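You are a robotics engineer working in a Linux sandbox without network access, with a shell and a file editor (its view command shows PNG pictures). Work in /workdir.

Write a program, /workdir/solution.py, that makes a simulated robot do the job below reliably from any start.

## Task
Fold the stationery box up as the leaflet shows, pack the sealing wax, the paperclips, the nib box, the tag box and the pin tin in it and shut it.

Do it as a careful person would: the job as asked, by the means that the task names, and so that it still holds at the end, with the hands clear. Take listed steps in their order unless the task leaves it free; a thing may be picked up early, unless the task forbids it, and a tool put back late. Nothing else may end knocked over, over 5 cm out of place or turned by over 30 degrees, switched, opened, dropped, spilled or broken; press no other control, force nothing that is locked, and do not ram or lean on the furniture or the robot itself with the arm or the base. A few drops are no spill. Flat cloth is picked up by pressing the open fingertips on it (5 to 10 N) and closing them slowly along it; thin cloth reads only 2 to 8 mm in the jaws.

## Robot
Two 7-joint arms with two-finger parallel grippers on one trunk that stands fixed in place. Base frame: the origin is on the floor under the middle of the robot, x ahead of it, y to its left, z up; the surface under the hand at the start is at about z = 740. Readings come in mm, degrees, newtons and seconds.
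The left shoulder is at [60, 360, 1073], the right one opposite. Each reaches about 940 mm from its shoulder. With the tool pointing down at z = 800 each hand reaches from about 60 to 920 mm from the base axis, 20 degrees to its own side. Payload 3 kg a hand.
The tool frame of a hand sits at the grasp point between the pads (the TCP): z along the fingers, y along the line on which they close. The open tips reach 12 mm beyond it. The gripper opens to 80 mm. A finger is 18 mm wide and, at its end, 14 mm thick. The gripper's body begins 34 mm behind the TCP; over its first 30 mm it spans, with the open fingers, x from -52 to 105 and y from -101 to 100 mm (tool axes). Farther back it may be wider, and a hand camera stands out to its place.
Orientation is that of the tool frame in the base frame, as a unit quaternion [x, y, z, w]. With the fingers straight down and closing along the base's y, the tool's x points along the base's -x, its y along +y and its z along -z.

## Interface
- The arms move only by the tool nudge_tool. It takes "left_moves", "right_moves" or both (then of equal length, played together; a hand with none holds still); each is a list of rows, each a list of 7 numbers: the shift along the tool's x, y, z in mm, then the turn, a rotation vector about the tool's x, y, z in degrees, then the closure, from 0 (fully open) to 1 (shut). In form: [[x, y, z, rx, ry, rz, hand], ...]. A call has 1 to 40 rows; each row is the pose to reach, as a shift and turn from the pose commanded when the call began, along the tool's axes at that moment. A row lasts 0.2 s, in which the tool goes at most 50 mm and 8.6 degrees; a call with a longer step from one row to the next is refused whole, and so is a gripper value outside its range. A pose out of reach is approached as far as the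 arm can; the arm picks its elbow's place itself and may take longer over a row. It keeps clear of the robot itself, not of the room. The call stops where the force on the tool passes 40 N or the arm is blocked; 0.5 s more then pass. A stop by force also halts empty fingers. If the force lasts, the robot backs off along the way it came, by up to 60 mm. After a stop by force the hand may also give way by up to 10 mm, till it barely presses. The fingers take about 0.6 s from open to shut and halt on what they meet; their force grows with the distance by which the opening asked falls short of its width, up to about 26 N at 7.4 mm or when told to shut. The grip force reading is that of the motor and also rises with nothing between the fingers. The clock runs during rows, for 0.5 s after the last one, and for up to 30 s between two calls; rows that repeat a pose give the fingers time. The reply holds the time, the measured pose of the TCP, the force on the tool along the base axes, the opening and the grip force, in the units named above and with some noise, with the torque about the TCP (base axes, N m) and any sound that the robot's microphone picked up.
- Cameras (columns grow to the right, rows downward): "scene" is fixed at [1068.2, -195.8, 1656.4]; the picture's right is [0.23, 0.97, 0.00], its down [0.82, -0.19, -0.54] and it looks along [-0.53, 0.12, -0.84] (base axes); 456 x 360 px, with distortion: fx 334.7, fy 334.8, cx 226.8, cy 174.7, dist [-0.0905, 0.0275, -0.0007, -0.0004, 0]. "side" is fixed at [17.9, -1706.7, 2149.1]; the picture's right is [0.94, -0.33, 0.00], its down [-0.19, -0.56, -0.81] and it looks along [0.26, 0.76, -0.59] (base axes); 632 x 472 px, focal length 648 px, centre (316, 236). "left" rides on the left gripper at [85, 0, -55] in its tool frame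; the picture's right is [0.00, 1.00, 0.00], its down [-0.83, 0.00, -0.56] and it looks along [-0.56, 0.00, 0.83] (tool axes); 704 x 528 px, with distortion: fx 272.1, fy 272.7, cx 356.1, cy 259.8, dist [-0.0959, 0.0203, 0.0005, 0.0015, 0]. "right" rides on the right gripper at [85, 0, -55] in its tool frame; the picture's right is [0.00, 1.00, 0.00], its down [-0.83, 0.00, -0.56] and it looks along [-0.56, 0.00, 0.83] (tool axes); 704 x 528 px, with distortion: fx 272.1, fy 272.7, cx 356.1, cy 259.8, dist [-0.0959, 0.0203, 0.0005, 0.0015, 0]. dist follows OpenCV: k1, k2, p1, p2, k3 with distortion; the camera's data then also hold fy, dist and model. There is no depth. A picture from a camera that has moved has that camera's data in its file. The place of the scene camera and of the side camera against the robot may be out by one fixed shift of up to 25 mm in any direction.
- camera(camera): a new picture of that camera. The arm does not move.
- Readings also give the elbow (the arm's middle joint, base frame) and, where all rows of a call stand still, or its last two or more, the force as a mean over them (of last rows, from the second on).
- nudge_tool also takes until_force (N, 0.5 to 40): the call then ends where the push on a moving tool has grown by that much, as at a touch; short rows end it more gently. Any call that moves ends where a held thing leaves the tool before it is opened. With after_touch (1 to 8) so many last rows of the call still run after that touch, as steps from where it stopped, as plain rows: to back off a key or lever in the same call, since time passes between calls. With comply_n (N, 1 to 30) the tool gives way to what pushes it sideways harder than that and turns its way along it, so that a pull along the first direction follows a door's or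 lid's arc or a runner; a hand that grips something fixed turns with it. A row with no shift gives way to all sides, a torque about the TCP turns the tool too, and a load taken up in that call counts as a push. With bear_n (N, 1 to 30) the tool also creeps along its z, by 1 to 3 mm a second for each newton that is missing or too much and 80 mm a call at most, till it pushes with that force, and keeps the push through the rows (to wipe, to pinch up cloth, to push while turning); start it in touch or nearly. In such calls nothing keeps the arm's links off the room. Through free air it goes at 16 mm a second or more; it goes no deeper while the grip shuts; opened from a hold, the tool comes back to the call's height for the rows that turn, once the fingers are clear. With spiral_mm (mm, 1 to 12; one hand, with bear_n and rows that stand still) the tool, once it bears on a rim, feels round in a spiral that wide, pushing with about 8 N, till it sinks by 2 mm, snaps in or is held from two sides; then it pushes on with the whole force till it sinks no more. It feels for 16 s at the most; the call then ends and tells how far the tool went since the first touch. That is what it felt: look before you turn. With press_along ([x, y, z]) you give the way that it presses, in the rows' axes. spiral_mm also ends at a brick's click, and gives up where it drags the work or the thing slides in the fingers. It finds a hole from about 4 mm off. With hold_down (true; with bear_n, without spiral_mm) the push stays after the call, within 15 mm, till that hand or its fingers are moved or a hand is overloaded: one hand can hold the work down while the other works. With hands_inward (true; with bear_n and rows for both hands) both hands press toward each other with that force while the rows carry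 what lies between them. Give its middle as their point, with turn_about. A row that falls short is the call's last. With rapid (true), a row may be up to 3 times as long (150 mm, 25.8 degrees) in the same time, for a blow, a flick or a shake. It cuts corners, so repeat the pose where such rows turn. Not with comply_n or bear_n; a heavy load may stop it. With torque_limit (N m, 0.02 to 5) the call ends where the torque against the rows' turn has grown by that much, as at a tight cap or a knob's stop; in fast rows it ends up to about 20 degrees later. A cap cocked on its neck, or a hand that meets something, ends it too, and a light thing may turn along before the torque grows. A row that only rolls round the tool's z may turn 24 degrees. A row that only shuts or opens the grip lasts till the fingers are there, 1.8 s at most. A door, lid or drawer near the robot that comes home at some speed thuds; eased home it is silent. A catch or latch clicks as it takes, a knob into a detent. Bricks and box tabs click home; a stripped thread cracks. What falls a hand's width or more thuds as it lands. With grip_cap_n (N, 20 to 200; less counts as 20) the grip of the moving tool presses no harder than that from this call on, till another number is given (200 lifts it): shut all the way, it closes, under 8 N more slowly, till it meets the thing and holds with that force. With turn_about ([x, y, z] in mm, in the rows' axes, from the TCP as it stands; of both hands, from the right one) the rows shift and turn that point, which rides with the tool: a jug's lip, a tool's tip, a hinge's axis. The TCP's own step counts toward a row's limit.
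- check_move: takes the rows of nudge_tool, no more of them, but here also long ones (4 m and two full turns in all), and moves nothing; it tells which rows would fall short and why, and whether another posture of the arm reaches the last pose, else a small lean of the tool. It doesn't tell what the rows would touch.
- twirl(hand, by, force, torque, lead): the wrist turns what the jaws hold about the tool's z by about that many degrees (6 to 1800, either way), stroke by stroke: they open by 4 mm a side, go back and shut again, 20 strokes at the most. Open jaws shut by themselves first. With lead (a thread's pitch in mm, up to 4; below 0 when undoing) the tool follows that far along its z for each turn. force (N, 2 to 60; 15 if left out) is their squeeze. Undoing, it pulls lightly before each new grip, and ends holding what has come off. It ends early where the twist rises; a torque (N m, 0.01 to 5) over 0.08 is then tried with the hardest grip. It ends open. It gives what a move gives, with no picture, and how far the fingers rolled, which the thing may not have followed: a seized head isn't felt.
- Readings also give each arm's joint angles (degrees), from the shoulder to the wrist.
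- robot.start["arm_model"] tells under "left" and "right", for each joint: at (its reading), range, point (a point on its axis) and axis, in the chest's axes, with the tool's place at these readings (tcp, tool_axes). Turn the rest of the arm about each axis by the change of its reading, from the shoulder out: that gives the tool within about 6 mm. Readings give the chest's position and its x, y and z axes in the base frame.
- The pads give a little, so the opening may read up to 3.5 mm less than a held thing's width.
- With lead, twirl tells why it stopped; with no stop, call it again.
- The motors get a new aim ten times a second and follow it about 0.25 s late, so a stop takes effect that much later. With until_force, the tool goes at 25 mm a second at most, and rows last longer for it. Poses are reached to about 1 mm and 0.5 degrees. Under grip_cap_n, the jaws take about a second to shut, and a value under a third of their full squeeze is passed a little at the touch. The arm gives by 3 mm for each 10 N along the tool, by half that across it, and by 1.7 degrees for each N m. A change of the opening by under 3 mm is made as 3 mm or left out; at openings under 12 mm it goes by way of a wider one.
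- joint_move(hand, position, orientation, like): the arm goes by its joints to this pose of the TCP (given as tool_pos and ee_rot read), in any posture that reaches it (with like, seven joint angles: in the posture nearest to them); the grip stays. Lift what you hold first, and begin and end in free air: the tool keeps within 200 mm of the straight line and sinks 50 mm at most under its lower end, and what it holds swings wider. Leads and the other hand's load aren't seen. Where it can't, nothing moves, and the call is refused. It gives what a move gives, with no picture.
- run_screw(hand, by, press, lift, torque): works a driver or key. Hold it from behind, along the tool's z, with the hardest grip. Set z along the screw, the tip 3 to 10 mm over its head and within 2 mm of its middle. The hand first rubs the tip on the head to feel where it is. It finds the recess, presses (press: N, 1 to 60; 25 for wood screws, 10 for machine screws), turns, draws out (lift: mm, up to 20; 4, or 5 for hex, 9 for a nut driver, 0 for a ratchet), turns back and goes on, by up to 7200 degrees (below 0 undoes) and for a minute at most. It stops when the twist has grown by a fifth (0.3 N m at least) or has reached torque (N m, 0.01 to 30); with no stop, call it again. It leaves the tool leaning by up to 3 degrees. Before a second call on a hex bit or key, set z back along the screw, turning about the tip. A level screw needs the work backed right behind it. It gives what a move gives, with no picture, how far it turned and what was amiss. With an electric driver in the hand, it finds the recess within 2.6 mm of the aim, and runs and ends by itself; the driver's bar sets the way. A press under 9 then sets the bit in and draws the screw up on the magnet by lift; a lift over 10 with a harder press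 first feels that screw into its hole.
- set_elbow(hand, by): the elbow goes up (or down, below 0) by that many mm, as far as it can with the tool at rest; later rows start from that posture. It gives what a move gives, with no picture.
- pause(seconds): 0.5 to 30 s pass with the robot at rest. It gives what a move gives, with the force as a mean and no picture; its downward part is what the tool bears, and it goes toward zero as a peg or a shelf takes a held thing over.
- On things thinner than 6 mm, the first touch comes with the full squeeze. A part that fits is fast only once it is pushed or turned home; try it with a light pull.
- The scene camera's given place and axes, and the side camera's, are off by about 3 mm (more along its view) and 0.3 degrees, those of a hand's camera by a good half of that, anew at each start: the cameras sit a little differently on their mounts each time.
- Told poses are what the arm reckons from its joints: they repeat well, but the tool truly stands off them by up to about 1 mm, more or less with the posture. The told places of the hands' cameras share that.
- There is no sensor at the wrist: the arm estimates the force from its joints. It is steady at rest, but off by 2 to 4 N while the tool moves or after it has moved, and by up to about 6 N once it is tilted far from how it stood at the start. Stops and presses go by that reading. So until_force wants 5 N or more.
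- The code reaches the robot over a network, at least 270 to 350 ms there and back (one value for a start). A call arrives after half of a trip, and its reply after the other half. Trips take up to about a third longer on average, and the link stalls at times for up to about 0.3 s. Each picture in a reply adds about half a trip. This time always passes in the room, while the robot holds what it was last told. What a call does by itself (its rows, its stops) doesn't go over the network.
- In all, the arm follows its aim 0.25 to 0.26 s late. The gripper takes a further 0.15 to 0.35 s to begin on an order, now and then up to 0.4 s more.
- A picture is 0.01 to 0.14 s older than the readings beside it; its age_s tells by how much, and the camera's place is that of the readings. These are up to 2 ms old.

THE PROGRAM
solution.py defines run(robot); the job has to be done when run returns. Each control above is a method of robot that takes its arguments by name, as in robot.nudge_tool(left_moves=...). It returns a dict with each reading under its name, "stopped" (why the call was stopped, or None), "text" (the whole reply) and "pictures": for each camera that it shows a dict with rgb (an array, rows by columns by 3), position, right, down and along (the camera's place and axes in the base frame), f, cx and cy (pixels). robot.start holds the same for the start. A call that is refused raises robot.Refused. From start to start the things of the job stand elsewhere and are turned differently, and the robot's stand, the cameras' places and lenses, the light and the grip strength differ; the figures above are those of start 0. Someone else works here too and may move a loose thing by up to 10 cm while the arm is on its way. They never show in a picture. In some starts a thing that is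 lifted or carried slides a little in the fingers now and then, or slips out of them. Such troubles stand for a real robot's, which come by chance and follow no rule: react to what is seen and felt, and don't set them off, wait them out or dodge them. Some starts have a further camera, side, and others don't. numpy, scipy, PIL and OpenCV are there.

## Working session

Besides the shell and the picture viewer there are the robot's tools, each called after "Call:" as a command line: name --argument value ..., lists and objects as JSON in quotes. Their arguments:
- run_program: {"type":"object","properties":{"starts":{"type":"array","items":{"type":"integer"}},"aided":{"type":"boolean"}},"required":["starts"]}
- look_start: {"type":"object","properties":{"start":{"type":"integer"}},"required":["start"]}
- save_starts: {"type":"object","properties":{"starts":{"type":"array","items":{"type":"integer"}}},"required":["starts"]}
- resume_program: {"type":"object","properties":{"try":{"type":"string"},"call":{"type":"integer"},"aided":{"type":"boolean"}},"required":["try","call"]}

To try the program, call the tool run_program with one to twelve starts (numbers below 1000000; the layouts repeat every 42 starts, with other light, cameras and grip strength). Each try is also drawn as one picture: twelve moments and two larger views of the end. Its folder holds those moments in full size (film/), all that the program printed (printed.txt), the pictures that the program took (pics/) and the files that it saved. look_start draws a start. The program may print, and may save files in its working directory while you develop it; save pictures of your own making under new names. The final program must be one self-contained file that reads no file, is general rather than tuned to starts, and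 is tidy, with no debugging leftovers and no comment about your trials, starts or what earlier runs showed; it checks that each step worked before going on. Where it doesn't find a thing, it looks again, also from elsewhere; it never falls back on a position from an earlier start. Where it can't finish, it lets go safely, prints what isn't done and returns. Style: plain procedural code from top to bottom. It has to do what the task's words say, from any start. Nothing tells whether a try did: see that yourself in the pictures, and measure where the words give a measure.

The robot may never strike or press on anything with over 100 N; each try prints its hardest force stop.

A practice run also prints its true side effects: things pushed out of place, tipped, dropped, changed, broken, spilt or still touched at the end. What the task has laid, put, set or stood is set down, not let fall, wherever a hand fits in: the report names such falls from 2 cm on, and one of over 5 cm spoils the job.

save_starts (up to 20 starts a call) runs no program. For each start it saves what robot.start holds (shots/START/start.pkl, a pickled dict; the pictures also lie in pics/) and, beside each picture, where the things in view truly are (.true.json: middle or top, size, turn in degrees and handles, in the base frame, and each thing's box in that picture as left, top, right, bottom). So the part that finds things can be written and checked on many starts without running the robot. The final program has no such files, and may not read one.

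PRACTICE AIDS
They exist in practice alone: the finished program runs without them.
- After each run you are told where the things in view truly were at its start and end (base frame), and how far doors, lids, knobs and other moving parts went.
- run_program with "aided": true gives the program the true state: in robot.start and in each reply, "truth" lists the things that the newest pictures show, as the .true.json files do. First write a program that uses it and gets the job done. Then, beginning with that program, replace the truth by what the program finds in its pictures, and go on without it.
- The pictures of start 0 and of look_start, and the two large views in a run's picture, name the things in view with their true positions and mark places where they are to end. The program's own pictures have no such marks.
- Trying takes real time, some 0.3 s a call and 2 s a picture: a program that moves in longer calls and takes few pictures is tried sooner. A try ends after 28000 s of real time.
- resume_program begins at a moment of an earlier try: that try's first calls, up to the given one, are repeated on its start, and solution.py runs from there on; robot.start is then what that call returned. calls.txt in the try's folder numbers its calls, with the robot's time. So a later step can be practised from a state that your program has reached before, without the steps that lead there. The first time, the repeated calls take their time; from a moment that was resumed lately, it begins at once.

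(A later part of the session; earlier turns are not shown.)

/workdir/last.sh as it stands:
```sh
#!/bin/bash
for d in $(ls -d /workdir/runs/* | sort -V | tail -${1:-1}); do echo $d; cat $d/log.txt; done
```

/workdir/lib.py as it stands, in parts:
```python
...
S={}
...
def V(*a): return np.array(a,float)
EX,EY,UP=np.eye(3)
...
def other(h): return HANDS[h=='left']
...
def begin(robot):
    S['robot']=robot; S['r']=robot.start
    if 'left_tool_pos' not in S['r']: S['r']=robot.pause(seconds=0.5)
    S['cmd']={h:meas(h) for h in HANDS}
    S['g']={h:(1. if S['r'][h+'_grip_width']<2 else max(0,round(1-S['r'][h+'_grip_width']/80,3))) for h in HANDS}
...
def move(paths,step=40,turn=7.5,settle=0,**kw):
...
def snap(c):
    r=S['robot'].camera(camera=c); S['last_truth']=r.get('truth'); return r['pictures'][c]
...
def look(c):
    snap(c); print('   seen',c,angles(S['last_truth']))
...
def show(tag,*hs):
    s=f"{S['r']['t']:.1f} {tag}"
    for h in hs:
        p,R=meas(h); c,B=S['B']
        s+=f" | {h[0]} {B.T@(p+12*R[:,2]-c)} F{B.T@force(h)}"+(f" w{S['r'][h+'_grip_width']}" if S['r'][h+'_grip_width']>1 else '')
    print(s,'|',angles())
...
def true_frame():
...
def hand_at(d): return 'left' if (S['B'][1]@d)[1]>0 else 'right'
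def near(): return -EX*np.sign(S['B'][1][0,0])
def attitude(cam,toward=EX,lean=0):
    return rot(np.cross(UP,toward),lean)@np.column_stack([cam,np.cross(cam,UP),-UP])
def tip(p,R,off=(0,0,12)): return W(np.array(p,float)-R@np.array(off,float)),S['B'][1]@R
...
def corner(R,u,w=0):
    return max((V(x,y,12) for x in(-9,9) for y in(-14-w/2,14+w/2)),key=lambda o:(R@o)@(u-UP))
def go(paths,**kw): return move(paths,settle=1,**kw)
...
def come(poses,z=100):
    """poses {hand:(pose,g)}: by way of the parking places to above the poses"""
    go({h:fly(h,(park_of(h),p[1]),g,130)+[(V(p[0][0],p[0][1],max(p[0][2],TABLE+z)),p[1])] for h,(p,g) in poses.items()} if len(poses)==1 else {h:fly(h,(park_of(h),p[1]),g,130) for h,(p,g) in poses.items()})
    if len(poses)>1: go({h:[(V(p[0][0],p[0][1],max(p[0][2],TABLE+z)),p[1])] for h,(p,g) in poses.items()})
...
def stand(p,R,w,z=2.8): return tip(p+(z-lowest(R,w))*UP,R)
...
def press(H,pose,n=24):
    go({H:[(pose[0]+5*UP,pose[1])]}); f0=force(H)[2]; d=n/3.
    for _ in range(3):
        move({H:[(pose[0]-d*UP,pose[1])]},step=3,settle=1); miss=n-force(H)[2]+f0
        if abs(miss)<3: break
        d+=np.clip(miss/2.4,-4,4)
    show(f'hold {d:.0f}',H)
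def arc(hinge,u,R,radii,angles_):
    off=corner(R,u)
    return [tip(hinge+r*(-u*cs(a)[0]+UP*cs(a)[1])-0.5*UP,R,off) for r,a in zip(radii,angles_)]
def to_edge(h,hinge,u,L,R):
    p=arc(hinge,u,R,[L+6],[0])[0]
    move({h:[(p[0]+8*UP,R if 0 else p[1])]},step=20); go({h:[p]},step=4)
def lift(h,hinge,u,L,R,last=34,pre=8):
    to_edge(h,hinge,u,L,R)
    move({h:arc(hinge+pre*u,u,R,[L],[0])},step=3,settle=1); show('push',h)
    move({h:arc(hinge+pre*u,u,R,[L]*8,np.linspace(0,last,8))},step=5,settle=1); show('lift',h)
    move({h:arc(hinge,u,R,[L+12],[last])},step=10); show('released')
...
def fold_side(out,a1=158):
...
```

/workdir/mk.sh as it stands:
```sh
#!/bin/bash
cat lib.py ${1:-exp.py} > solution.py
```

```bash
cd /workdir; ./last.sh
```

```text
/workdir/runs/038_start0
11.0 hold 11 | r [45.7 -44.8 6.2] F[-3.5 -3.9 22.6] w79.7 | @556,-35,-8
17.2 push | l [-148.8 47.0 3.3] F[-7.4 0.5 2.5] | @559,-34,-9
19.9 lift | l [-137.6 47.0 30.4] F[-0.9 -0.1 0.0] | @560,-34,-10 ls=7
21.2 released | @560,-34,-10 ls=7
31.7 swing 158 | l [-70.2 46.1 22.9] F[-11.2 1.2 14.9] | @561,-34,-10 lbe=-42 lfe=-42 ls=151
34.1 released | @561,-34,-10 lbe=-18 lfe=-18 ls=79
46.4 hold 11 | l [-23.9 70.0 2.9] F[-7.6 4.8 26.5] w80.0 | @560,-35,-10 lbe=-18 ls=79
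52.6 push | r [151.2 -48.9 5.0] F[15.1 -2.3 -0.4] | @559,-36,-10 lbe=-18 ls=79 rs=1
55.3 lift | r [141.6 -49.1 31.5] F[9.9 -3.6 -0.4] | @559,-36,-10 lbe=-18 ls=79 rs=35
56.6 released | @559,-36,-10 lbe=-18 ls=79 rs=13
66.9 swing 158 | r [71.7 -47.1 25.9] F[9.7 -0.4 11.4] | @558,-36,-11 lbe=-18 ls=79 rbe=-28 rfe=-28 rs=147
69.4 released | @559,-36,-11 lbe=-18 ls=79 rbe=-11 rfe=-11 rs=78
   seen scene @559,-36,-11 lbe=-18 ls=79 rbe=-11 rfe=-11 rs=78
81.2 hold 7 | l [0.7 155.5 5.0] F[-3.3 0.0 16.2] w72.0 | @559,-36,-10 lbe=-18 rbe=-11
89.8 ear -1.0 -1.0 | r [-69.8 -69.4 15.6] F[3.0 -1.8 -0.2] | @559,-36,-10 lfe=140 ls=80 rbe=-11
93.2 released | @559,-36,-10 lfe=74 rbe=-11
   seen right @559,-36,-10 lfe=74 rbe=-11
102.6 ear 1.0 -1.0 | r [69.6 -68.9 16.5] F[2.5 -0.3 -1.2] | @559,-36,-10 rbe=-11 rfe=138 rs=77
105.1 released | @559,-36,-10 rbe=-11 rfe=72
   seen right @559,-36,-10 rbe=-11 rfe=72
116.4 hold 5 | r [-0.0 -154.2 5.4] F[-2.7 -1.2 14.4] w72.0 | @559,-36,-10 lbe=-18 lfe=74 rbe=-11 rfe=72
124.6 ear -1.0 1.0 | l [-68.8 70.0 16.9] F[0.8 2.0 1.0] | @559,-36,-10 lbe=136 lfe=74 ls=77 rfe=72
127.0 released | @559,-36,-10 lbe=72 lfe=74 rfe=72
   seen left @559,-36,-10 lbe=72 lfe=74 rfe=72
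136.5 ear 1.0 1.0 | l [68.7 69.9 16.9] F[0.7 1.1 0.5] | @559,-36,-10 lfe=74 rbe=135 rfe=72 rs=76
139.0 released | @559,-36,-10 lfe=74 rbe=71 rfe=72
   seen left @559,-36,-10 lfe=74 rbe=71 rfe=72
   seen left @558,-36,-10 lfe=74 rbe=71 rfe=72
   seen right @558,-36,-10 lfe=74 rbe=71 rfe=72
   seen scene @558,-36,-10 lfe=74 rbe=71 rfe=72
```

```bash
cd /workdir
cp exp.py exp_sides.py
cat > exp.py <<'E'
def main(robot):
    begin(robot); snap('scene'); S['r']=robot.pause(seconds=.5); true_frame()
    h=hand_at(-EY); H=other(h); u=EY
    ph=stand(V(0,45,0),attitude(EY,EY,12),80)
    R=attitude(-EY,near(),12)
    come({H:(ph,0),h:(tip(V(0,-200,20),R),1)}); press(H,ph,20)
    snap(h); true_frame()
    lift(h,V(0,-133,0),u,49.5,R,50,7); snap(h); true_frame()
    hinge=V(0,-81.5,0)
    to_edge(h,hinge,u,101,R)
    R2=attitude(-EY,-EY,22); off=corner(R,u)
    P=lambda y,z,R:tip(hinge+V(0,y,z),R,V(-9,0,12))
    move({h:arc(hinge,u,R,[96]*5,[0,5,10,15,20])},step=7); show('20',h)
    for y,z in((-76,52),(-52,70),(-25,78),(0,78),(20,70),(30,58),(28,45),(20,35)):
        move({h:[P(y,z,R2)]},step=8); show(f'{y} {z}',h)
    move({h:[P(20,60,R2),P(-20,100,R2)]},step=10); show('released',h)
    snap(h); snap(H); look('scene')
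E
./mk.sh
```

```text
(no output)
```

Call:
resume_program --try "038_start0" --call 61 --aided true

```text
start 0: the program ran to its end; ended at 172 s after 17 calls; force stops 1, the hardest at 40 N; side effects: vr box is still touched; picture: runs/039_start0/film.png
truly, at the start (base frame, mm): stationery box middle [556.0, -35.0, 741.0], turned -8.0 degrees; sealing wax middle [571.0, -381.0, 749.0], turned -118.0 degrees; stationery box inside top [556.0, -33.0, 743.0], turned -8.0 degrees; paperclips middle [728.0, -227.0, 750.0], turned -100.0 degrees; nib box middle [554.0, 385.0, 749.0], turned 87.0 degrees; tag box middle [782.0, 302.0, 749.0], turned -51.0 degrees; pin tin middle [695.0, -416.0, 750.0], turned -120.0 degrees; stationery box lid middle [586.0, 169.0, 741.0], turned to 0.0 degrees (shut 90.0, open 0.0); stationery box back wall middle [571.0, 70.0, 741.0], turned to -0.0 degrees (shut 90.0, open 0.0); stationery box left lid wing middle [477.0, 188.0, 741.0], turned to 0.0 degrees (shut 90.0, open 0.0); stationery box left back ear middle [452.0, 87.0, 741.0], turned to 0.0 degrees (shut 90.0, open 0.0); stationery box inner wall middle [532.0, -193.0, 741.0], turned to 0.0 degrees (shut 90.0, open 0.0); stationery box lid flap middle [599.0, 264.0, 741.0], turned to 0.0 degrees (shut 90.0, open 0.0); stationery box wall top middle [536.0, -166.0, 741.0], turned to -0.0 degrees (shut 90.0, open 0.0); stationery box right lid wing middle [695.0, 156.0, 741.0], turned to 0.0 degrees (shut 90.0, open 0.0); stationery box right back ear middle [690.0, 52.0, 741.0], turned to 0.0 degrees (shut 90.0, open 0.0)
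truly, at the end (base frame, mm): stationery box middle [561.0, -34.0, 741.0], turned -10.0 degrees; sealing wax middle [571.0, -381.0, 749.0], turned -118.0 degrees; stationery box inside top [561.0, -32.0, 743.0], turned -10.0 degrees; paperclips middle [728.0, -227.0, 750.0], turned -100.0 degrees; nib box middle [554.0, 385.0, 749.0], turned 87.0 degrees; tag box middle [782.0, 302.0, 749.0], turned -51.0 degrees; pin tin middle [695.0, -416.0, 750.0], turned -120.0 degrees; stationery box inner wall middle [534.0, -191.0, 749.0], turned to 1.8 degrees (shut 90.0, open 0.0); stationery box wall top middle [538.0, -165.0, 742.0], turned to 12.5 degrees (shut 90.0, open 0.0); stationery box back wall middle [579.0, 70.0, 741.0], turned to -0.0 degrees (shut 90.0, open 0.0); stationery box front wall middle [543.0, -138.0, 741.0], turned to -0.0 degrees (shut 90.0, open 0.0); stationery box right back ear middle [653.0, 39.0, 771.0], turned to 70.8 degrees (shut 90.0, open 0.0); stationery box left back ear middle [500.0, 65.0, 771.0], turned to 71.4 degrees (shut 90.0, open 0.0); stationery box right side middle [662.0, -51.0, 765.0], turned to 75.2 degrees (shut 90.0, open 0.0); stationery box left side middle [460.0, -16.0, 765.0], turned to 76.3 degrees (shut 90.0, open 0.0); stationery box right front ear middle [621.0, -133.0, 772.0], turned to 72.0 degrees (shut 90.0, open 0.0)
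truly, parts that move: stationery box lid turns from 90 (shut) to 0 (open) degrees: 0 at the start, 0 to 0.1 on the way, 0 at the end; stationery box back wall turns from 90 (shut) to 0 (open) degrees: -0 at the start, -0.1 to -0 on the way, -0 at the end; stationery box left lid wing turns from 90 (shut) to 0 (open) degrees: 0 at the start, 0 to 0 on the way, 0 at the end; stationery box left back ear turns from 90 (shut) to 0 (open) degrees: 0 at the start, -41.7 to 136.5 on the way, 71.4 at the end; stationery box inner wall turns from 90 (shut) to 0 (open) degrees: 0 at the start, 0 to 15.4 on the way, 1.8 at the end; stationery box lid flap turns from 90 (shut) to 0 (open) degrees: 0 at the start, 0 to 0 on the way, 0 at the end; stationery box wall top turns from 90 (shut) to 0 (open) degrees: -0 at the start, -0.1 to 33.3 on the way, 12.5 at the end; stationery box right lid wing turns from 90 (shut) to 0 (open) degrees: 0 at the start, 0 to 0 on the way, 0 at the end
```

```bash
cd /workdir; ./last.sh
```

```text
/workdir/runs/039_start0
154.2 hold 9 | l [0.2 44.9 4.4] F[-7.4 2.8 18.4] w79.4 | @559,-36,-10 lbe=72 lfe=74 ls=76 rbe=71 rs=75
160.0 push | r [13.8 -189.2 2.9] F[1.5 -11.0 5.5] | @561,-35,-10 lbe=71 ls=76 rbe=71 rfe=72 rs=75
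164.1 lift | r [13.5 -170.2 41.6] F[0.6 -11.2 4.5] | @561,-34,-10 iw=15 lbe=71 ls=76 rbe=71 rfe=72 rs=75 wt=33
165.4 released | @561,-34,-10 iw=1 lbe=71 ls=76 rbe=71 rfe=72 rs=75 wt=12
   ! 171.5 ['stopped in row 4 (left hand): the force on the tool passed its limit at 40 N (the readings are from after the stop)']
     left elbow [318.3, 273.1, 1253.0] q [12.8, 42.6, 19.6, 112.9, -4.9, 22.9, -68.5]
     right elbow [274.0, -279.1, 1306.1] q [24.4, 30.0, -10.3, 139.7, -21.7, 0.0, -42.8]
171.5 ABORT | l [0.4 44.8 4.8] F[1.0 0.8 1.3] w79.4 | r [13.5 -189.3 3.3] F[1.1 -0.3 0.7] | @561,-34,-10 iw=2 lbe=71 ls=76 rbe=71 rfe=72 rs=75 wt=12
```

```bash
cd /workdir; tail -8 runs/039_start0/calls.txt; cp exp.py exp_front.py
cat > exp.py <<'E'
def main(robot):
    begin(robot); true_frame()
    h=hand_at(-EY); H=other(h); u=EY
    R=attitude(-EY,near(),12); hinge=V(0,-81.5,0); show('start',h,H)
    for r,a in((104,0),(101,0),(99,0),(98,0),(97,0),(96,0),(96,1),(96,2),(96,3),(96,5),(96,7),(96,10)):
        move({h:arc(hinge,u,R,[r],[a])},step=2,settle=1); show(f'{r} {a}',h,H)
E
./mk.sh
```

```text
71 157.9 s nudge_tool
72 160.0 s nudge_tool
73 164.1 s nudge_tool
74 165.4 s nudge_tool
75 165.9 s camera
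76 167.6 s nudge_tool
77 169.9 s nudge_tool
78 171.5 s nudge_tool
```

Call:
resume_program --try "039_start0" --call 77 --aided true

```text
start 0: the program ran to its end; ended at 187 s after 12 calls; force stops 0; side effects: vr box is still touched; vr box inner is still touched; picture: runs/040_start0/film.png
truly, at the start (base frame, mm): stationery box middle [556.0, -35.0, 741.0], turned -8.0 degrees; sealing wax middle [571.0, -381.0, 749.0], turned -118.0 degrees; stationery box inside top [556.0, -33.0, 743.0], turned -8.0 degrees; paperclips middle [728.0, -227.0, 750.0], turned -100.0 degrees; nib box middle [554.0, 385.0, 749.0], turned 87.0 degrees; tag box middle [782.0, 302.0, 749.0], turned -51.0 degrees; pin tin middle [695.0, -416.0, 750.0], turned -120.0 degrees; stationery box lid middle [586.0, 169.0, 741.0], turned to 0.0 degrees (shut 90.0, open 0.0); stationery box back wall middle [571.0, 70.0, 741.0], turned to -0.0 degrees (shut 90.0, open 0.0); stationery box left lid wing middle [477.0, 188.0, 741.0], turned to 0.0 degrees (shut 90.0, open 0.0); stationery box left back ear middle [452.0, 87.0, 741.0], turned to 0.0 degrees (shut 90.0, open 0.0); stationery box inner wall middle [532.0, -193.0, 741.0], turned to 0.0 degrees (shut 90.0, open 0.0); stationery box lid flap middle [599.0, 264.0, 741.0], turned to 0.0 degrees (shut 90.0, open 0.0); stationery box wall top middle [536.0, -166.0, 741.0], turned to -0.0 degrees (shut 90.0, open 0.0); stationery box right lid wing middle [695.0, 156.0, 741.0], turned to 0.0 degrees (shut 90.0, open 0.0); stationery box right back ear middle [690.0, 52.0, 741.0], turned to 0.0 degrees (shut 90.0, open 0.0)
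truly, at the end (base frame, mm): stationery box middle [561.0, -35.0, 741.0], turned -10.0 degrees; sealing wax middle [571.0, -381.0, 749.0], turned -118.0 degrees; stationery box inside top [561.0, -33.0, 743.0], turned -10.0 degrees; paperclips middle [728.0, -227.0, 750.0], turned -100.0 degrees; nib box middle [554.0, 385.0, 749.0], turned 87.0 degrees; tag box middle [782.0, 302.0, 749.0], turned -51.0 degrees; pin tin middle [695.0, -416.0, 750.0], turned -120.0 degrees; stationery box inner wall middle [534.0, -190.0, 757.0], turned to 5.3 degrees (shut 90.0, open 0.0); stationery box wall top middle [538.0, -166.0, 745.0], turned to 18.9 degrees (shut 90.0, open 0.0); stationery box back wall middle [580.0, 69.0, 741.0], turned to 0.0 degrees (shut 90.0, open 0.0); stationery box front wall middle [543.0, -139.0, 743.0], turned to 2.9 degrees (shut 90.0, open 0.0); stationery box right back ear middle [653.0, 37.0, 771.0], turned to 70.8 degrees (shut 90.0, open 0.0); stationery box left side middle [460.0, -17.0, 765.0], turned to 76.3 degrees (shut 90.0, open 0.0); stationery box right side middle [662.0, -53.0, 765.0], turned to 75.2 degrees (shut 90.0, open 0.0); stationery box right front ear middle [621.0, -134.0, 772.0], turned to 72.0 degrees (shut 90.0, open 0.0); stationery box left front ear middle [472.0, -107.0, 771.0], turned to 73.5 degrees (shut 90.0, open 0.0)
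truly, parts that move: stationery box lid turns from 90 (shut) to 0 (open) degrees: 0 at the start, 0 to 0 on the way, 0 at the end; stationery box back wall turns from 90 (shut) to 0 (open) degrees: -0 at the start, -0 to -0 on the way, 0 at the end; stationery box left lid wing turns from 90 (shut) to 0 (open) degrees: 0 at the start, 0 to 0 on the way, 0 at the end; stationery box left back ear turns from 90 (shut) to 0 (open) degrees: 0 at the start, 0 to 71.5 on the way, 71.4 at the end; stationery box inner wall turns from 90 (shut) to 0 (open) degrees: 0 at the start, 0 to 15.4 on the way, 5.3 at the end; stationery box lid flap turns from 90 (shut) to 0 (open) degrees: 0 at the start, 0 to 0 on the way, 0 at the end; stationery box wall top turns from 90 (shut) to 0 (open) degrees: -0 at the start, -0.1 to 33.3 on the way, 18.9 at the end; stationery box right lid wing turns from 90 (shut) to 0 (open) degrees: 0 at the start, 0 to 0 on the way, 0 at the end
```

```bash
cd /workdir; ./last.sh | sed 's/lbe.*rs=7.//'
```

```text
/workdir/runs/040_start0
169.9 start | r [13.7 -196.7 3.3] F[-1.3 -0.4 3.1] | l [-0.1 44.7 4.4] F[-1.3 4.5 19.6] w79.4 | @561,-35,-10 iw=1  wt=12
171.5 104 0 | r [13.7 -196.7 3.4] F[-2.8 -5.3 6.4] | l [-0.1 44.6 4.4] F[-1.2 4.7 19.5] w79.4 | @561,-35,-10 iw=1  wt=12
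173.0 101 0 | r [14.6 -193.2 3.4] F[1.3 -5.4 7.1] | l [-0.1 44.5 4.4] F[-1.0 4.3 19.6] w79.4 | @561,-35,-10 iw=1  wt=12
174.3 99 0 | r [14.2 -192.5 3.2] F[1.4 -7.0 7.2] | l [0.0 44.5 4.4] F[-1.0 4.2 19.5] w79.4 | @561,-35,-10 iw=1  wt=12
175.6 98 0 | r [14.2 -191.1 3.4] F[1.0 -6.4 7.0] | l [0.0 44.4 4.4] F[-0.9 4.0 19.5] w79.4 | @561,-35,-10 iw=1  wt=12
176.9 97 0 | r [14.0 -190.3 3.3] F[1.6 -6.7 6.5] | l [0.0 44.4 4.4] F[-0.9 4.0 19.4] w79.4 | @561,-35,-10 iw=1  wt=12
178.3 96 0 | r [14.0 -190.3 3.3] F[1.7 -8.9 6.9] | l [0.0 44.4 4.4] F[-0.8 4.0 19.4] w79.4 | @561,-35,-10 iw=1  wt=12
179.7 96 1 | r [14.0 -190.2 3.3] F[2.2 -8.6 4.6] | l [0.0 44.4 4.4] F[-1.0 4.1 19.6] w79.4 | @561,-35,-10 iw=1  wt=12
180.9 96 2 | r [14.0 -189.9 3.8] F[3.1 -7.7 1.0] | l [0.0 44.4 4.4] F[-1.3 4.2 19.7] w79.4 | @561,-35,-10 iw=2  wt=12
182.3 96 3 | r [14.0 -189.5 5.5] F[3.0 -7.6 1.6] | l [0.0 44.4 4.4] F[-1.2 4.3 19.6] w79.4 | @561,-35,-10 iw=2  wt=14
183.8 96 5 | r [14.2 -188.7 8.7] F[3.1 -6.7 1.2] | l [0.0 44.5 4.4] F[-1.3 4.2 19.7] w79.4 | @561,-35,-10 iw=4  wt=16
185.3 96 7 | r [13.9 -187.8 11.9] F[3.0 -4.0 0.0] | l [0.0 44.5 4.4] F[-1.3 4.2 19.8] w79.4 | @561,-35,-10 fw=1 iw=4  wt=17
187.0 96 10 | r [14.2 -186.6 17.0] F[2.6 -4.0 -0.2] | l [0.0 44.5 4.4] F[-1.1 4.1 19.7] w79.4 | @561,-35,-10 fw=3 iw=5  wt=19
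```

```bash
cd /workdir
cat > exp.py <<'E'
def main(robot):
    begin(robot); true_frame()
    h=hand_at(-EY); H=other(h); u=EY
    R=attitude(-EY,near(),12); hinge=V(0,-81.5,0)
    move({h:arc(hinge,u,R,[104,96,96,96,96],[1.5,1.5,5,12,20])},step=3); show('20',h)
    R2=attitude(-EY,-EY,22)
    P=lambda y,z,R:tip(hinge+V(0,y,z),R,V(-9,0,12))
    for y,z in((-76,52),(-52,70),(-25,78),(0,78),(20,70),(30,58),(28,45),(20,35)):
        move({h:[P(y,z,R2)]},step=8); show(f'{y} {z}',h)
    move({h:[P(20,60,R2),P(-20,100,R2)]},step=10); show('released',h)
    snap(h); snap(H); look('scene')
E
./mk.sh
```

```text
(no output)
```

Call:
resume_program --try "039_start0" --call 77 --aided true

```text
start 0: the program ran to its end; ended at 185 s after 8 calls; force stops 1, the hardest at 43 N; side effects: vr box is still touched; vr box inner is still touched; picture: runs/041_start0/film.png
truly, at the start (base frame, mm): stationery box middle [556.0, -35.0, 741.0], turned -8.0 degrees; sealing wax middle [571.0, -381.0, 749.0], turned -118.0 degrees; stationery box inside top [556.0, -33.0, 743.0], turned -8.0 degrees; paperclips middle [728.0, -227.0, 750.0], turned -100.0 degrees; nib box middle [554.0, 385.0, 749.0], turned 87.0 degrees; tag box middle [782.0, 302.0, 749.0], turned -51.0 degrees; pin tin middle [695.0, -416.0, 750.0], turned -120.0 degrees; stationery box lid middle [586.0, 169.0, 741.0], turned to 0.0 degrees (shut 90.0, open 0.0); stationery box back wall middle [571.0, 70.0, 741.0], turned to -0.0 degrees (shut 90.0, open 0.0); stationery box left lid wing middle [477.0, 188.0, 741.0], turned to 0.0 degrees (shut 90.0, open 0.0); stationery box left back ear middle [452.0, 87.0, 741.0], turned to 0.0 degrees (shut 90.0, open 0.0); stationery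 box inner wall middle [532.0, -193.0, 741.0], turned to 0.0 degrees (shut 90.0, open 0.0); stationery box lid flap middle [599.0, 264.0, 741.0], turned to 0.0 degrees (shut 90.0, open 0.0); stationery box wall top middle [536.0, -166.0, 741.0], turned to -0.0 degrees (shut 90.0, open 0.0); stationery box right lid wing middle [695.0, 156.0, 741.0], turned to 0.0 degrees (shut 90.0, open 0.0); stationery box right back ear middle [690.0, 52.0, 741.0], turned to 0.0 degrees (shut 90.0, open 0.0)
truly, at the end (base frame, mm): stationery box middle [563.0, -33.0, 741.0], turned -10.0 degrees; sealing wax middle [571.0, -381.0, 749.0], turned -118.0 degrees; stationery box inside top [563.0, -31.0, 743.0], turned -10.0 degrees; paperclips middle [728.0, -227.0, 750.0], turned -100.0 degrees; nib box middle [554.0, 385.0, 749.0], turned 87.0 degrees; tag box middle [782.0, 302.0, 749.0], turned -51.0 degrees; pin tin middle [695.0, -416.0, 750.0], turned -120.0 degrees; stationery box inner wall middle [555.0, -80.0, 803.0], turned to 9.0 degrees (shut 90.0, open 0.0); stationery box wall top middle [551.0, -104.0, 791.0], turned to 49.2 degrees (shut 90.0, open 0.0); stationery box front wall middle [550.0, -110.0, 765.0], turned to 97.4 degrees (shut 90.0, open 0.0); stationery box back wall middle [582.0, 72.0, 742.0], turned to 0.0 degrees (shut 90.0, open 0.0); stationery box right front ear middle [631.0, -109.0, 772.0], turned to 120.5 degrees (shut 90.0, open 0.0); stationery box left front ear middle [473.0, -81.0, 772.0], turned to 120.8 degrees (shut 90.0, open 0.0); stationery box left back ear middle [500.0, 67.0, 772.0], turned to 71.4 degrees (shut 90.0, open 0.0); stationery box right back ear middle [657.0, 39.0, 772.0], turned to 70.7 degrees (shut 90.0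, open 0.0); stationery box left side middle [461.0, -15.0, 764.0], turned to 72.1 degrees (shut 90.0, open 0.0)
truly, parts that move: stationery box lid turns from 90 (shut) to 0 (open) degrees: 0 at the start, 0 to 0 on the way, 0 at the end; stationery box back wall turns from 90 (shut) to 0 (open) degrees: -0 at the start, -0 to -0 on the way, 0 at the end; stationery box left lid wing turns from 90 (shut) to 0 (open) degrees: 0 at the start, 0 to 0 on the way, 0 at the end; stationery box left back ear turns from 90 (shut) to 0 (open) degrees: 0 at the start, 0 to 71.4 on the way, 71.4 at the end; stationery box inner wall turns from 90 (shut) to 0 (open) degrees: 0 at the start, 0 to 11.5 on the way, 9 at the end; stationery box lid flap turns from 90 (shut) to 0 (open) degrees: 0 at the start, 0 to 0 on the way, 0 at the end; stationery box wall top turns from 90 (shut) to 0 (open) degrees: -0 at the start, -0 to 49.7 on the way, 49.2 at the end; stationery box right lid wing turns from 90 (shut) to 0 (open) degrees: 0 at the start, 0 to 0 on the way, 0 at the end
```

```bash
cd /workdir; ./last.sh
```

```text
/workdir/runs/041_start0
173.9 20 | r [14.4 -181.6 33.9] F[1.5 -1.7 -0.3] | @561,-35,-10 fw=9 iw=6 lbe=71 ls=76 rbe=71 rfe=72 rs=75 wt=21
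175.5 -76 52 | r [0.2 -167.4 47.6] F[2.8 -4.3 -0.8] | @561,-35,-10 fw=14 iw=12 lbe=71 ls=76 rbe=71 rfe=72 rs=75 wt=29
177.3 -52 70 | r [0.1 -142.2 65.0] F[4.0 -3.7 -0.7] | @561,-35,-10 fw=36 iw=10 lbe=71 lfe=74 ls=76 rbe=71 rfe=72 wt=29
179.0 -25 78 | r [0.4 -115.6 73.5] F[1.5 -2.2 -1.2] | @561,-35,-10 fw=58 iw=8 lbe=71 lfe=78 ls=73 rbe=71 rfe=77 wt=27
180.7 0 78 | r [0.1 -90.9 73.6] F[2.1 -1.9 0.7] | @561,-35,-10 fw=80 iw=7 lbe=71 lfe=86 ls=73 rbe=71 rfe=86 wt=24
182.3 20 70 | r [0.5 -70.5 66.6] F[2.2 -2.8 3.6] | @561,-35,-10 fw=95 iw=8 lbe=71 lfe=107 ls=73 rbe=71 rfe=106 wt=29
183.6 30 58 | r [0.6 -60.5 57.9] F[-1.1 -3.4 10.7] | @561,-35,-10 fw=99 iw=10 lbe=71 lfe=127 rbe=71 rfe=129 rs=73 wt=50
   ! 185.1 ['stopped in row 2 (right hand): the force on the tool passed its limit at 43 N (the readings are from after the stop)']
     left elbow [319.0, 274.1, 1251.8] q [12.5, 42.8, 19.9, 112.8, -4.9, 22.9, -68.8]
     right elbow [293.9, -369.9, 1301.1] q [-14.9, 33.5, 37.9, 133.2, -1.7, 8.2, -62.5]
185.1 ABORT | l [0.4 44.4 4.6] F[-0.5 1.4 3.9] w79.4 | r [2.6 -58.8 58.9] F[3.0 -0.7 4.8] | @563,-33,-10 fw=98 iw=9 lbe=71 lfe=121 ls=72 rbe=71 rfe=121 wt=49
```

```bash
cd /workdir
cp exp.py exp_front2.py
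cat > exp.py <<'E'
def swing(h,hinge,u,L,R,last,dwell=1):
    to_edge(h,hinge,u,L,R)
    top=130 if u@near()<0 else 100
    A=np.array([0,*np.linspace(0,top,25)])
    move({h:arc(hinge,u,R,np.interp(A,[60,110],[L-6,L-8]),A)},step=6,settle=1); show('top',h)
    for t in (0.5,3,10,30,30):
        S['r']=S['robot'].pause(seconds=t); show(f'dwell {t}',h)
        go({h:arc(hinge,u,R,[L-8]*2+[L+5],[90,70,35])},step=15); show('released')
        go({h:arc(hinge,u,R,[L-8]*5,[40,70,90,(90+top)/2,top])},step=8)
    go({h:arc(hinge,u,R,[L-8]*2+[L+12],[100,90,35])},step=15); show('released')
    S['r']=S['robot'].pause(seconds=30); show('after 30')
def main(robot):
    begin(robot); true_frame()
    fold_side(near()); fold_side(-near()); look('scene')
E
./mk.sh
```

```text
(no output)
```

Call:
run_program --starts '[0]' --aided true

```text
start 0: the program ran to its end; ended at 339 s after 63 calls; force stops 0; side effects: vr box is still touched; vr box back is still touched; picture: runs/042_start0/film.png
truly, at the start (base frame, mm): stationery box middle [556.0, -35.0, 741.0], turned -8.0 degrees; sealing wax middle [571.0, -381.0, 749.0], turned -118.0 degrees; stationery box inside top [556.0, -33.0, 743.0], turned -8.0 degrees; paperclips middle [728.0, -227.0, 750.0], turned -100.0 degrees; nib box middle [554.0, 385.0, 749.0], turned 87.0 degrees; tag box middle [782.0, 302.0, 749.0], turned -51.0 degrees; pin tin middle [695.0, -416.0, 750.0], turned -120.0 degrees; stationery box lid middle [586.0, 169.0, 741.0], turned to 0.0 degrees (shut 90.0, open 0.0); stationery box back wall middle [571.0, 70.0, 741.0], turned to -0.0 degrees (shut 90.0, open 0.0); stationery box left lid wing middle [477.0, 188.0, 741.0], turned to 0.0 degrees (shut 90.0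, open 0.0); stationery box left back ear middle [452.0, 87.0, 741.0], turned to 0.0 degrees (shut 90.0, open 0.0); stationery box inner wall middle [532.0, -193.0, 741.0], turned to 0.0 degrees (shut 90.0, open 0.0); stationery box lid flap middle [599.0, 264.0, 741.0], turned to 0.0 degrees (shut 90.0, open 0.0); stationery box wall top middle [536.0, -166.0, 741.0], turned to -0.0 degrees (shut 90.0, open 0.0); stationery box right lid wing middle [695.0, 156.0, 741.0], turned to 0.0 degrees (shut 90.0, open 0.0); stationery box right back ear middle [690.0, 52.0, 741.0], turned to 0.0 degrees (shut 90.0, open 0.0)
truly, at the end (base frame, mm): stationery box middle [560.0, -36.0, 741.0], turned -10.0 degrees; sealing wax middle [571.0, -381.0, 749.0], turned -118.0 degrees; stationery box inside top [560.0, -35.0, 743.0], turned -10.0 degrees; paperclips middle [728.0, -227.0, 750.0], turned -100.0 degrees; nib box middle [554.0, 385.0, 749.0], turned 87.0 degrees; tag box middle [782.0, 302.0, 749.0], turned -51.0 degrees; pin tin middle [695.0, -416.0, 750.0], turned -120.0 degrees; stationery box back wall middle [579.0, 68.0, 741.0], turned to -0.0 degrees (shut 90.0, open 0.0); stationery box right side middle [667.0, -56.0, 762.0], turned to 59.5 degrees (shut 90.0, open 0.0); stationery box right front ear middle [647.0, -162.0, 762.0], turned to 0.0 degrees (shut 90.0, open 0.0); stationery box left back ear middle [478.0, 85.0, 765.0], turned to 0.0 degrees (shut 90.0, open 0.0); stationery box left side middle [460.0, -18.0, 765.0], turned to 77.6 degrees (shut 90.0, open 0.0); stationery box right back ear middle [685.0, 47.0, 762.0], turned to 0.0 degrees (shut 90.0, open 0.0); stationery box lid middle [597.0, 166.0, 742.0], turned to 0.0 degrees (shut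 90.0, open 0.0); stationery box left lid wing middle [489.0, 189.0, 742.0], turned to 0.0 degrees (shut 90.0, open 0.0); stationery box front wall middle [541.0, -141.0, 742.0], turned to 0.0 degrees (shut 90.0, open 0.0)
truly, parts that move: stationery box lid turns from 90 (shut) to 0 (open) degrees: 0 at the start, 0 to 0 on the way, 0 at the end; stationery box back wall turns from 90 (shut) to 0 (open) degrees: -0 at the start, -0 to -0 on the way, -0 at the end; stationery box left lid wing turns from 90 (shut) to 0 (open) degrees: 0 at the start, 0 to 0 on the way, 0 at the end; stationery box left back ear turns from 90 (shut) to 0 (open) degrees: 0 at the start, 0 to 0 on the way, 0 at the end; stationery box inner wall turns from 90 (shut) to 0 (open) degrees: 0 at the start, 0 to 0 on the way, -0 at the end; stationery box lid flap turns from 90 (shut) to 0 (open) degrees: 0 at the start, 0 to 0 on the way, 0 at the end; stationery box wall top turns from 90 (shut) to 0 (open) degrees: -0 at the start, -0 to -0 on the way, -0 at the end; stationery box right lid wing turns from 90 (shut) to 0 (open) degrees: 0 at the start, 0 to 0 on the way, 0 at the end
```

```bash
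cd /workdir; ./last.sh | sed 's/| [lr] \[.*\] |/|/'
```

```text
/workdir/runs/042_start0
11.0 hold 11 | r [45.7 -44.8 6.2] F[-3.5 -3.9 22.6] w79.7 | @556,-35,-8
17.2 push | @559,-34,-9
19.9 lift | @560,-34,-10 ls=7
21.2 released | @560,-34,-10 ls=7
30.9 top | @561,-34,-10 ls=129
32.3 dwell 0.5 | @561,-34,-10 ls=130
34.6 released | @561,-34,-10 ls=70
41.8 dwell 3 | @561,-34,-10 ls=130
44.1 released | @561,-34,-10 ls=76
58.4 dwell 10 | @561,-34,-10 ls=130
60.7 released | @561,-34,-10 ls=77
95.0 dwell 30 | @561,-34,-10 ls=131
97.3 released | @561,-34,-10 ls=78
131.5 dwell 30 | @561,-34,-10 ls=130
133.7 released | @561,-34,-10 ls=78
139.6 released | @561,-34,-10 ls=78
170.5 after 30 | @561,-34,-10 ls=78
182.6 hold 11 | l [-24.2 69.9 2.5] F[-7.1 2.4 25.3] w80.0 | @560,-35,-10 ls=78
188.7 push | @559,-36,-10 ls=78
191.6 lift | @559,-36,-10 ls=78 rs=36
192.9 released | @559,-36,-10 ls=78 rs=13
202.2 top | @559,-36,-11 ls=78 rs=100
203.6 dwell 0.5 | @559,-36,-11 ls=78 rs=100
205.7 released | @559,-36,-11 ls=78 rs=53
212.6 dwell 3 | @559,-36,-10 ls=78 rs=101
214.7 released | @559,-36,-10 ls=78 rs=58
228.5 dwell 10 | @559,-36,-10 ls=78 rs=101
230.5 released | @559,-36,-10 ls=78 rs=59
264.3 dwell 30 | @559,-36,-10 ls=78 rs=101
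266.4 released | @559,-36,-10 ls=78 rs=59
300.3 dwell 30 | @559,-36,-10 ls=78 rs=102
302.4 released | @559,-36,-10 ls=78 rs=60
307.7 released | @559,-36,-10 ls=78 rs=60
338.6 after 30 | @560,-36,-10 ls=78 rs=60
   seen scene @560,-36,-10 ls=78 rs=60
```

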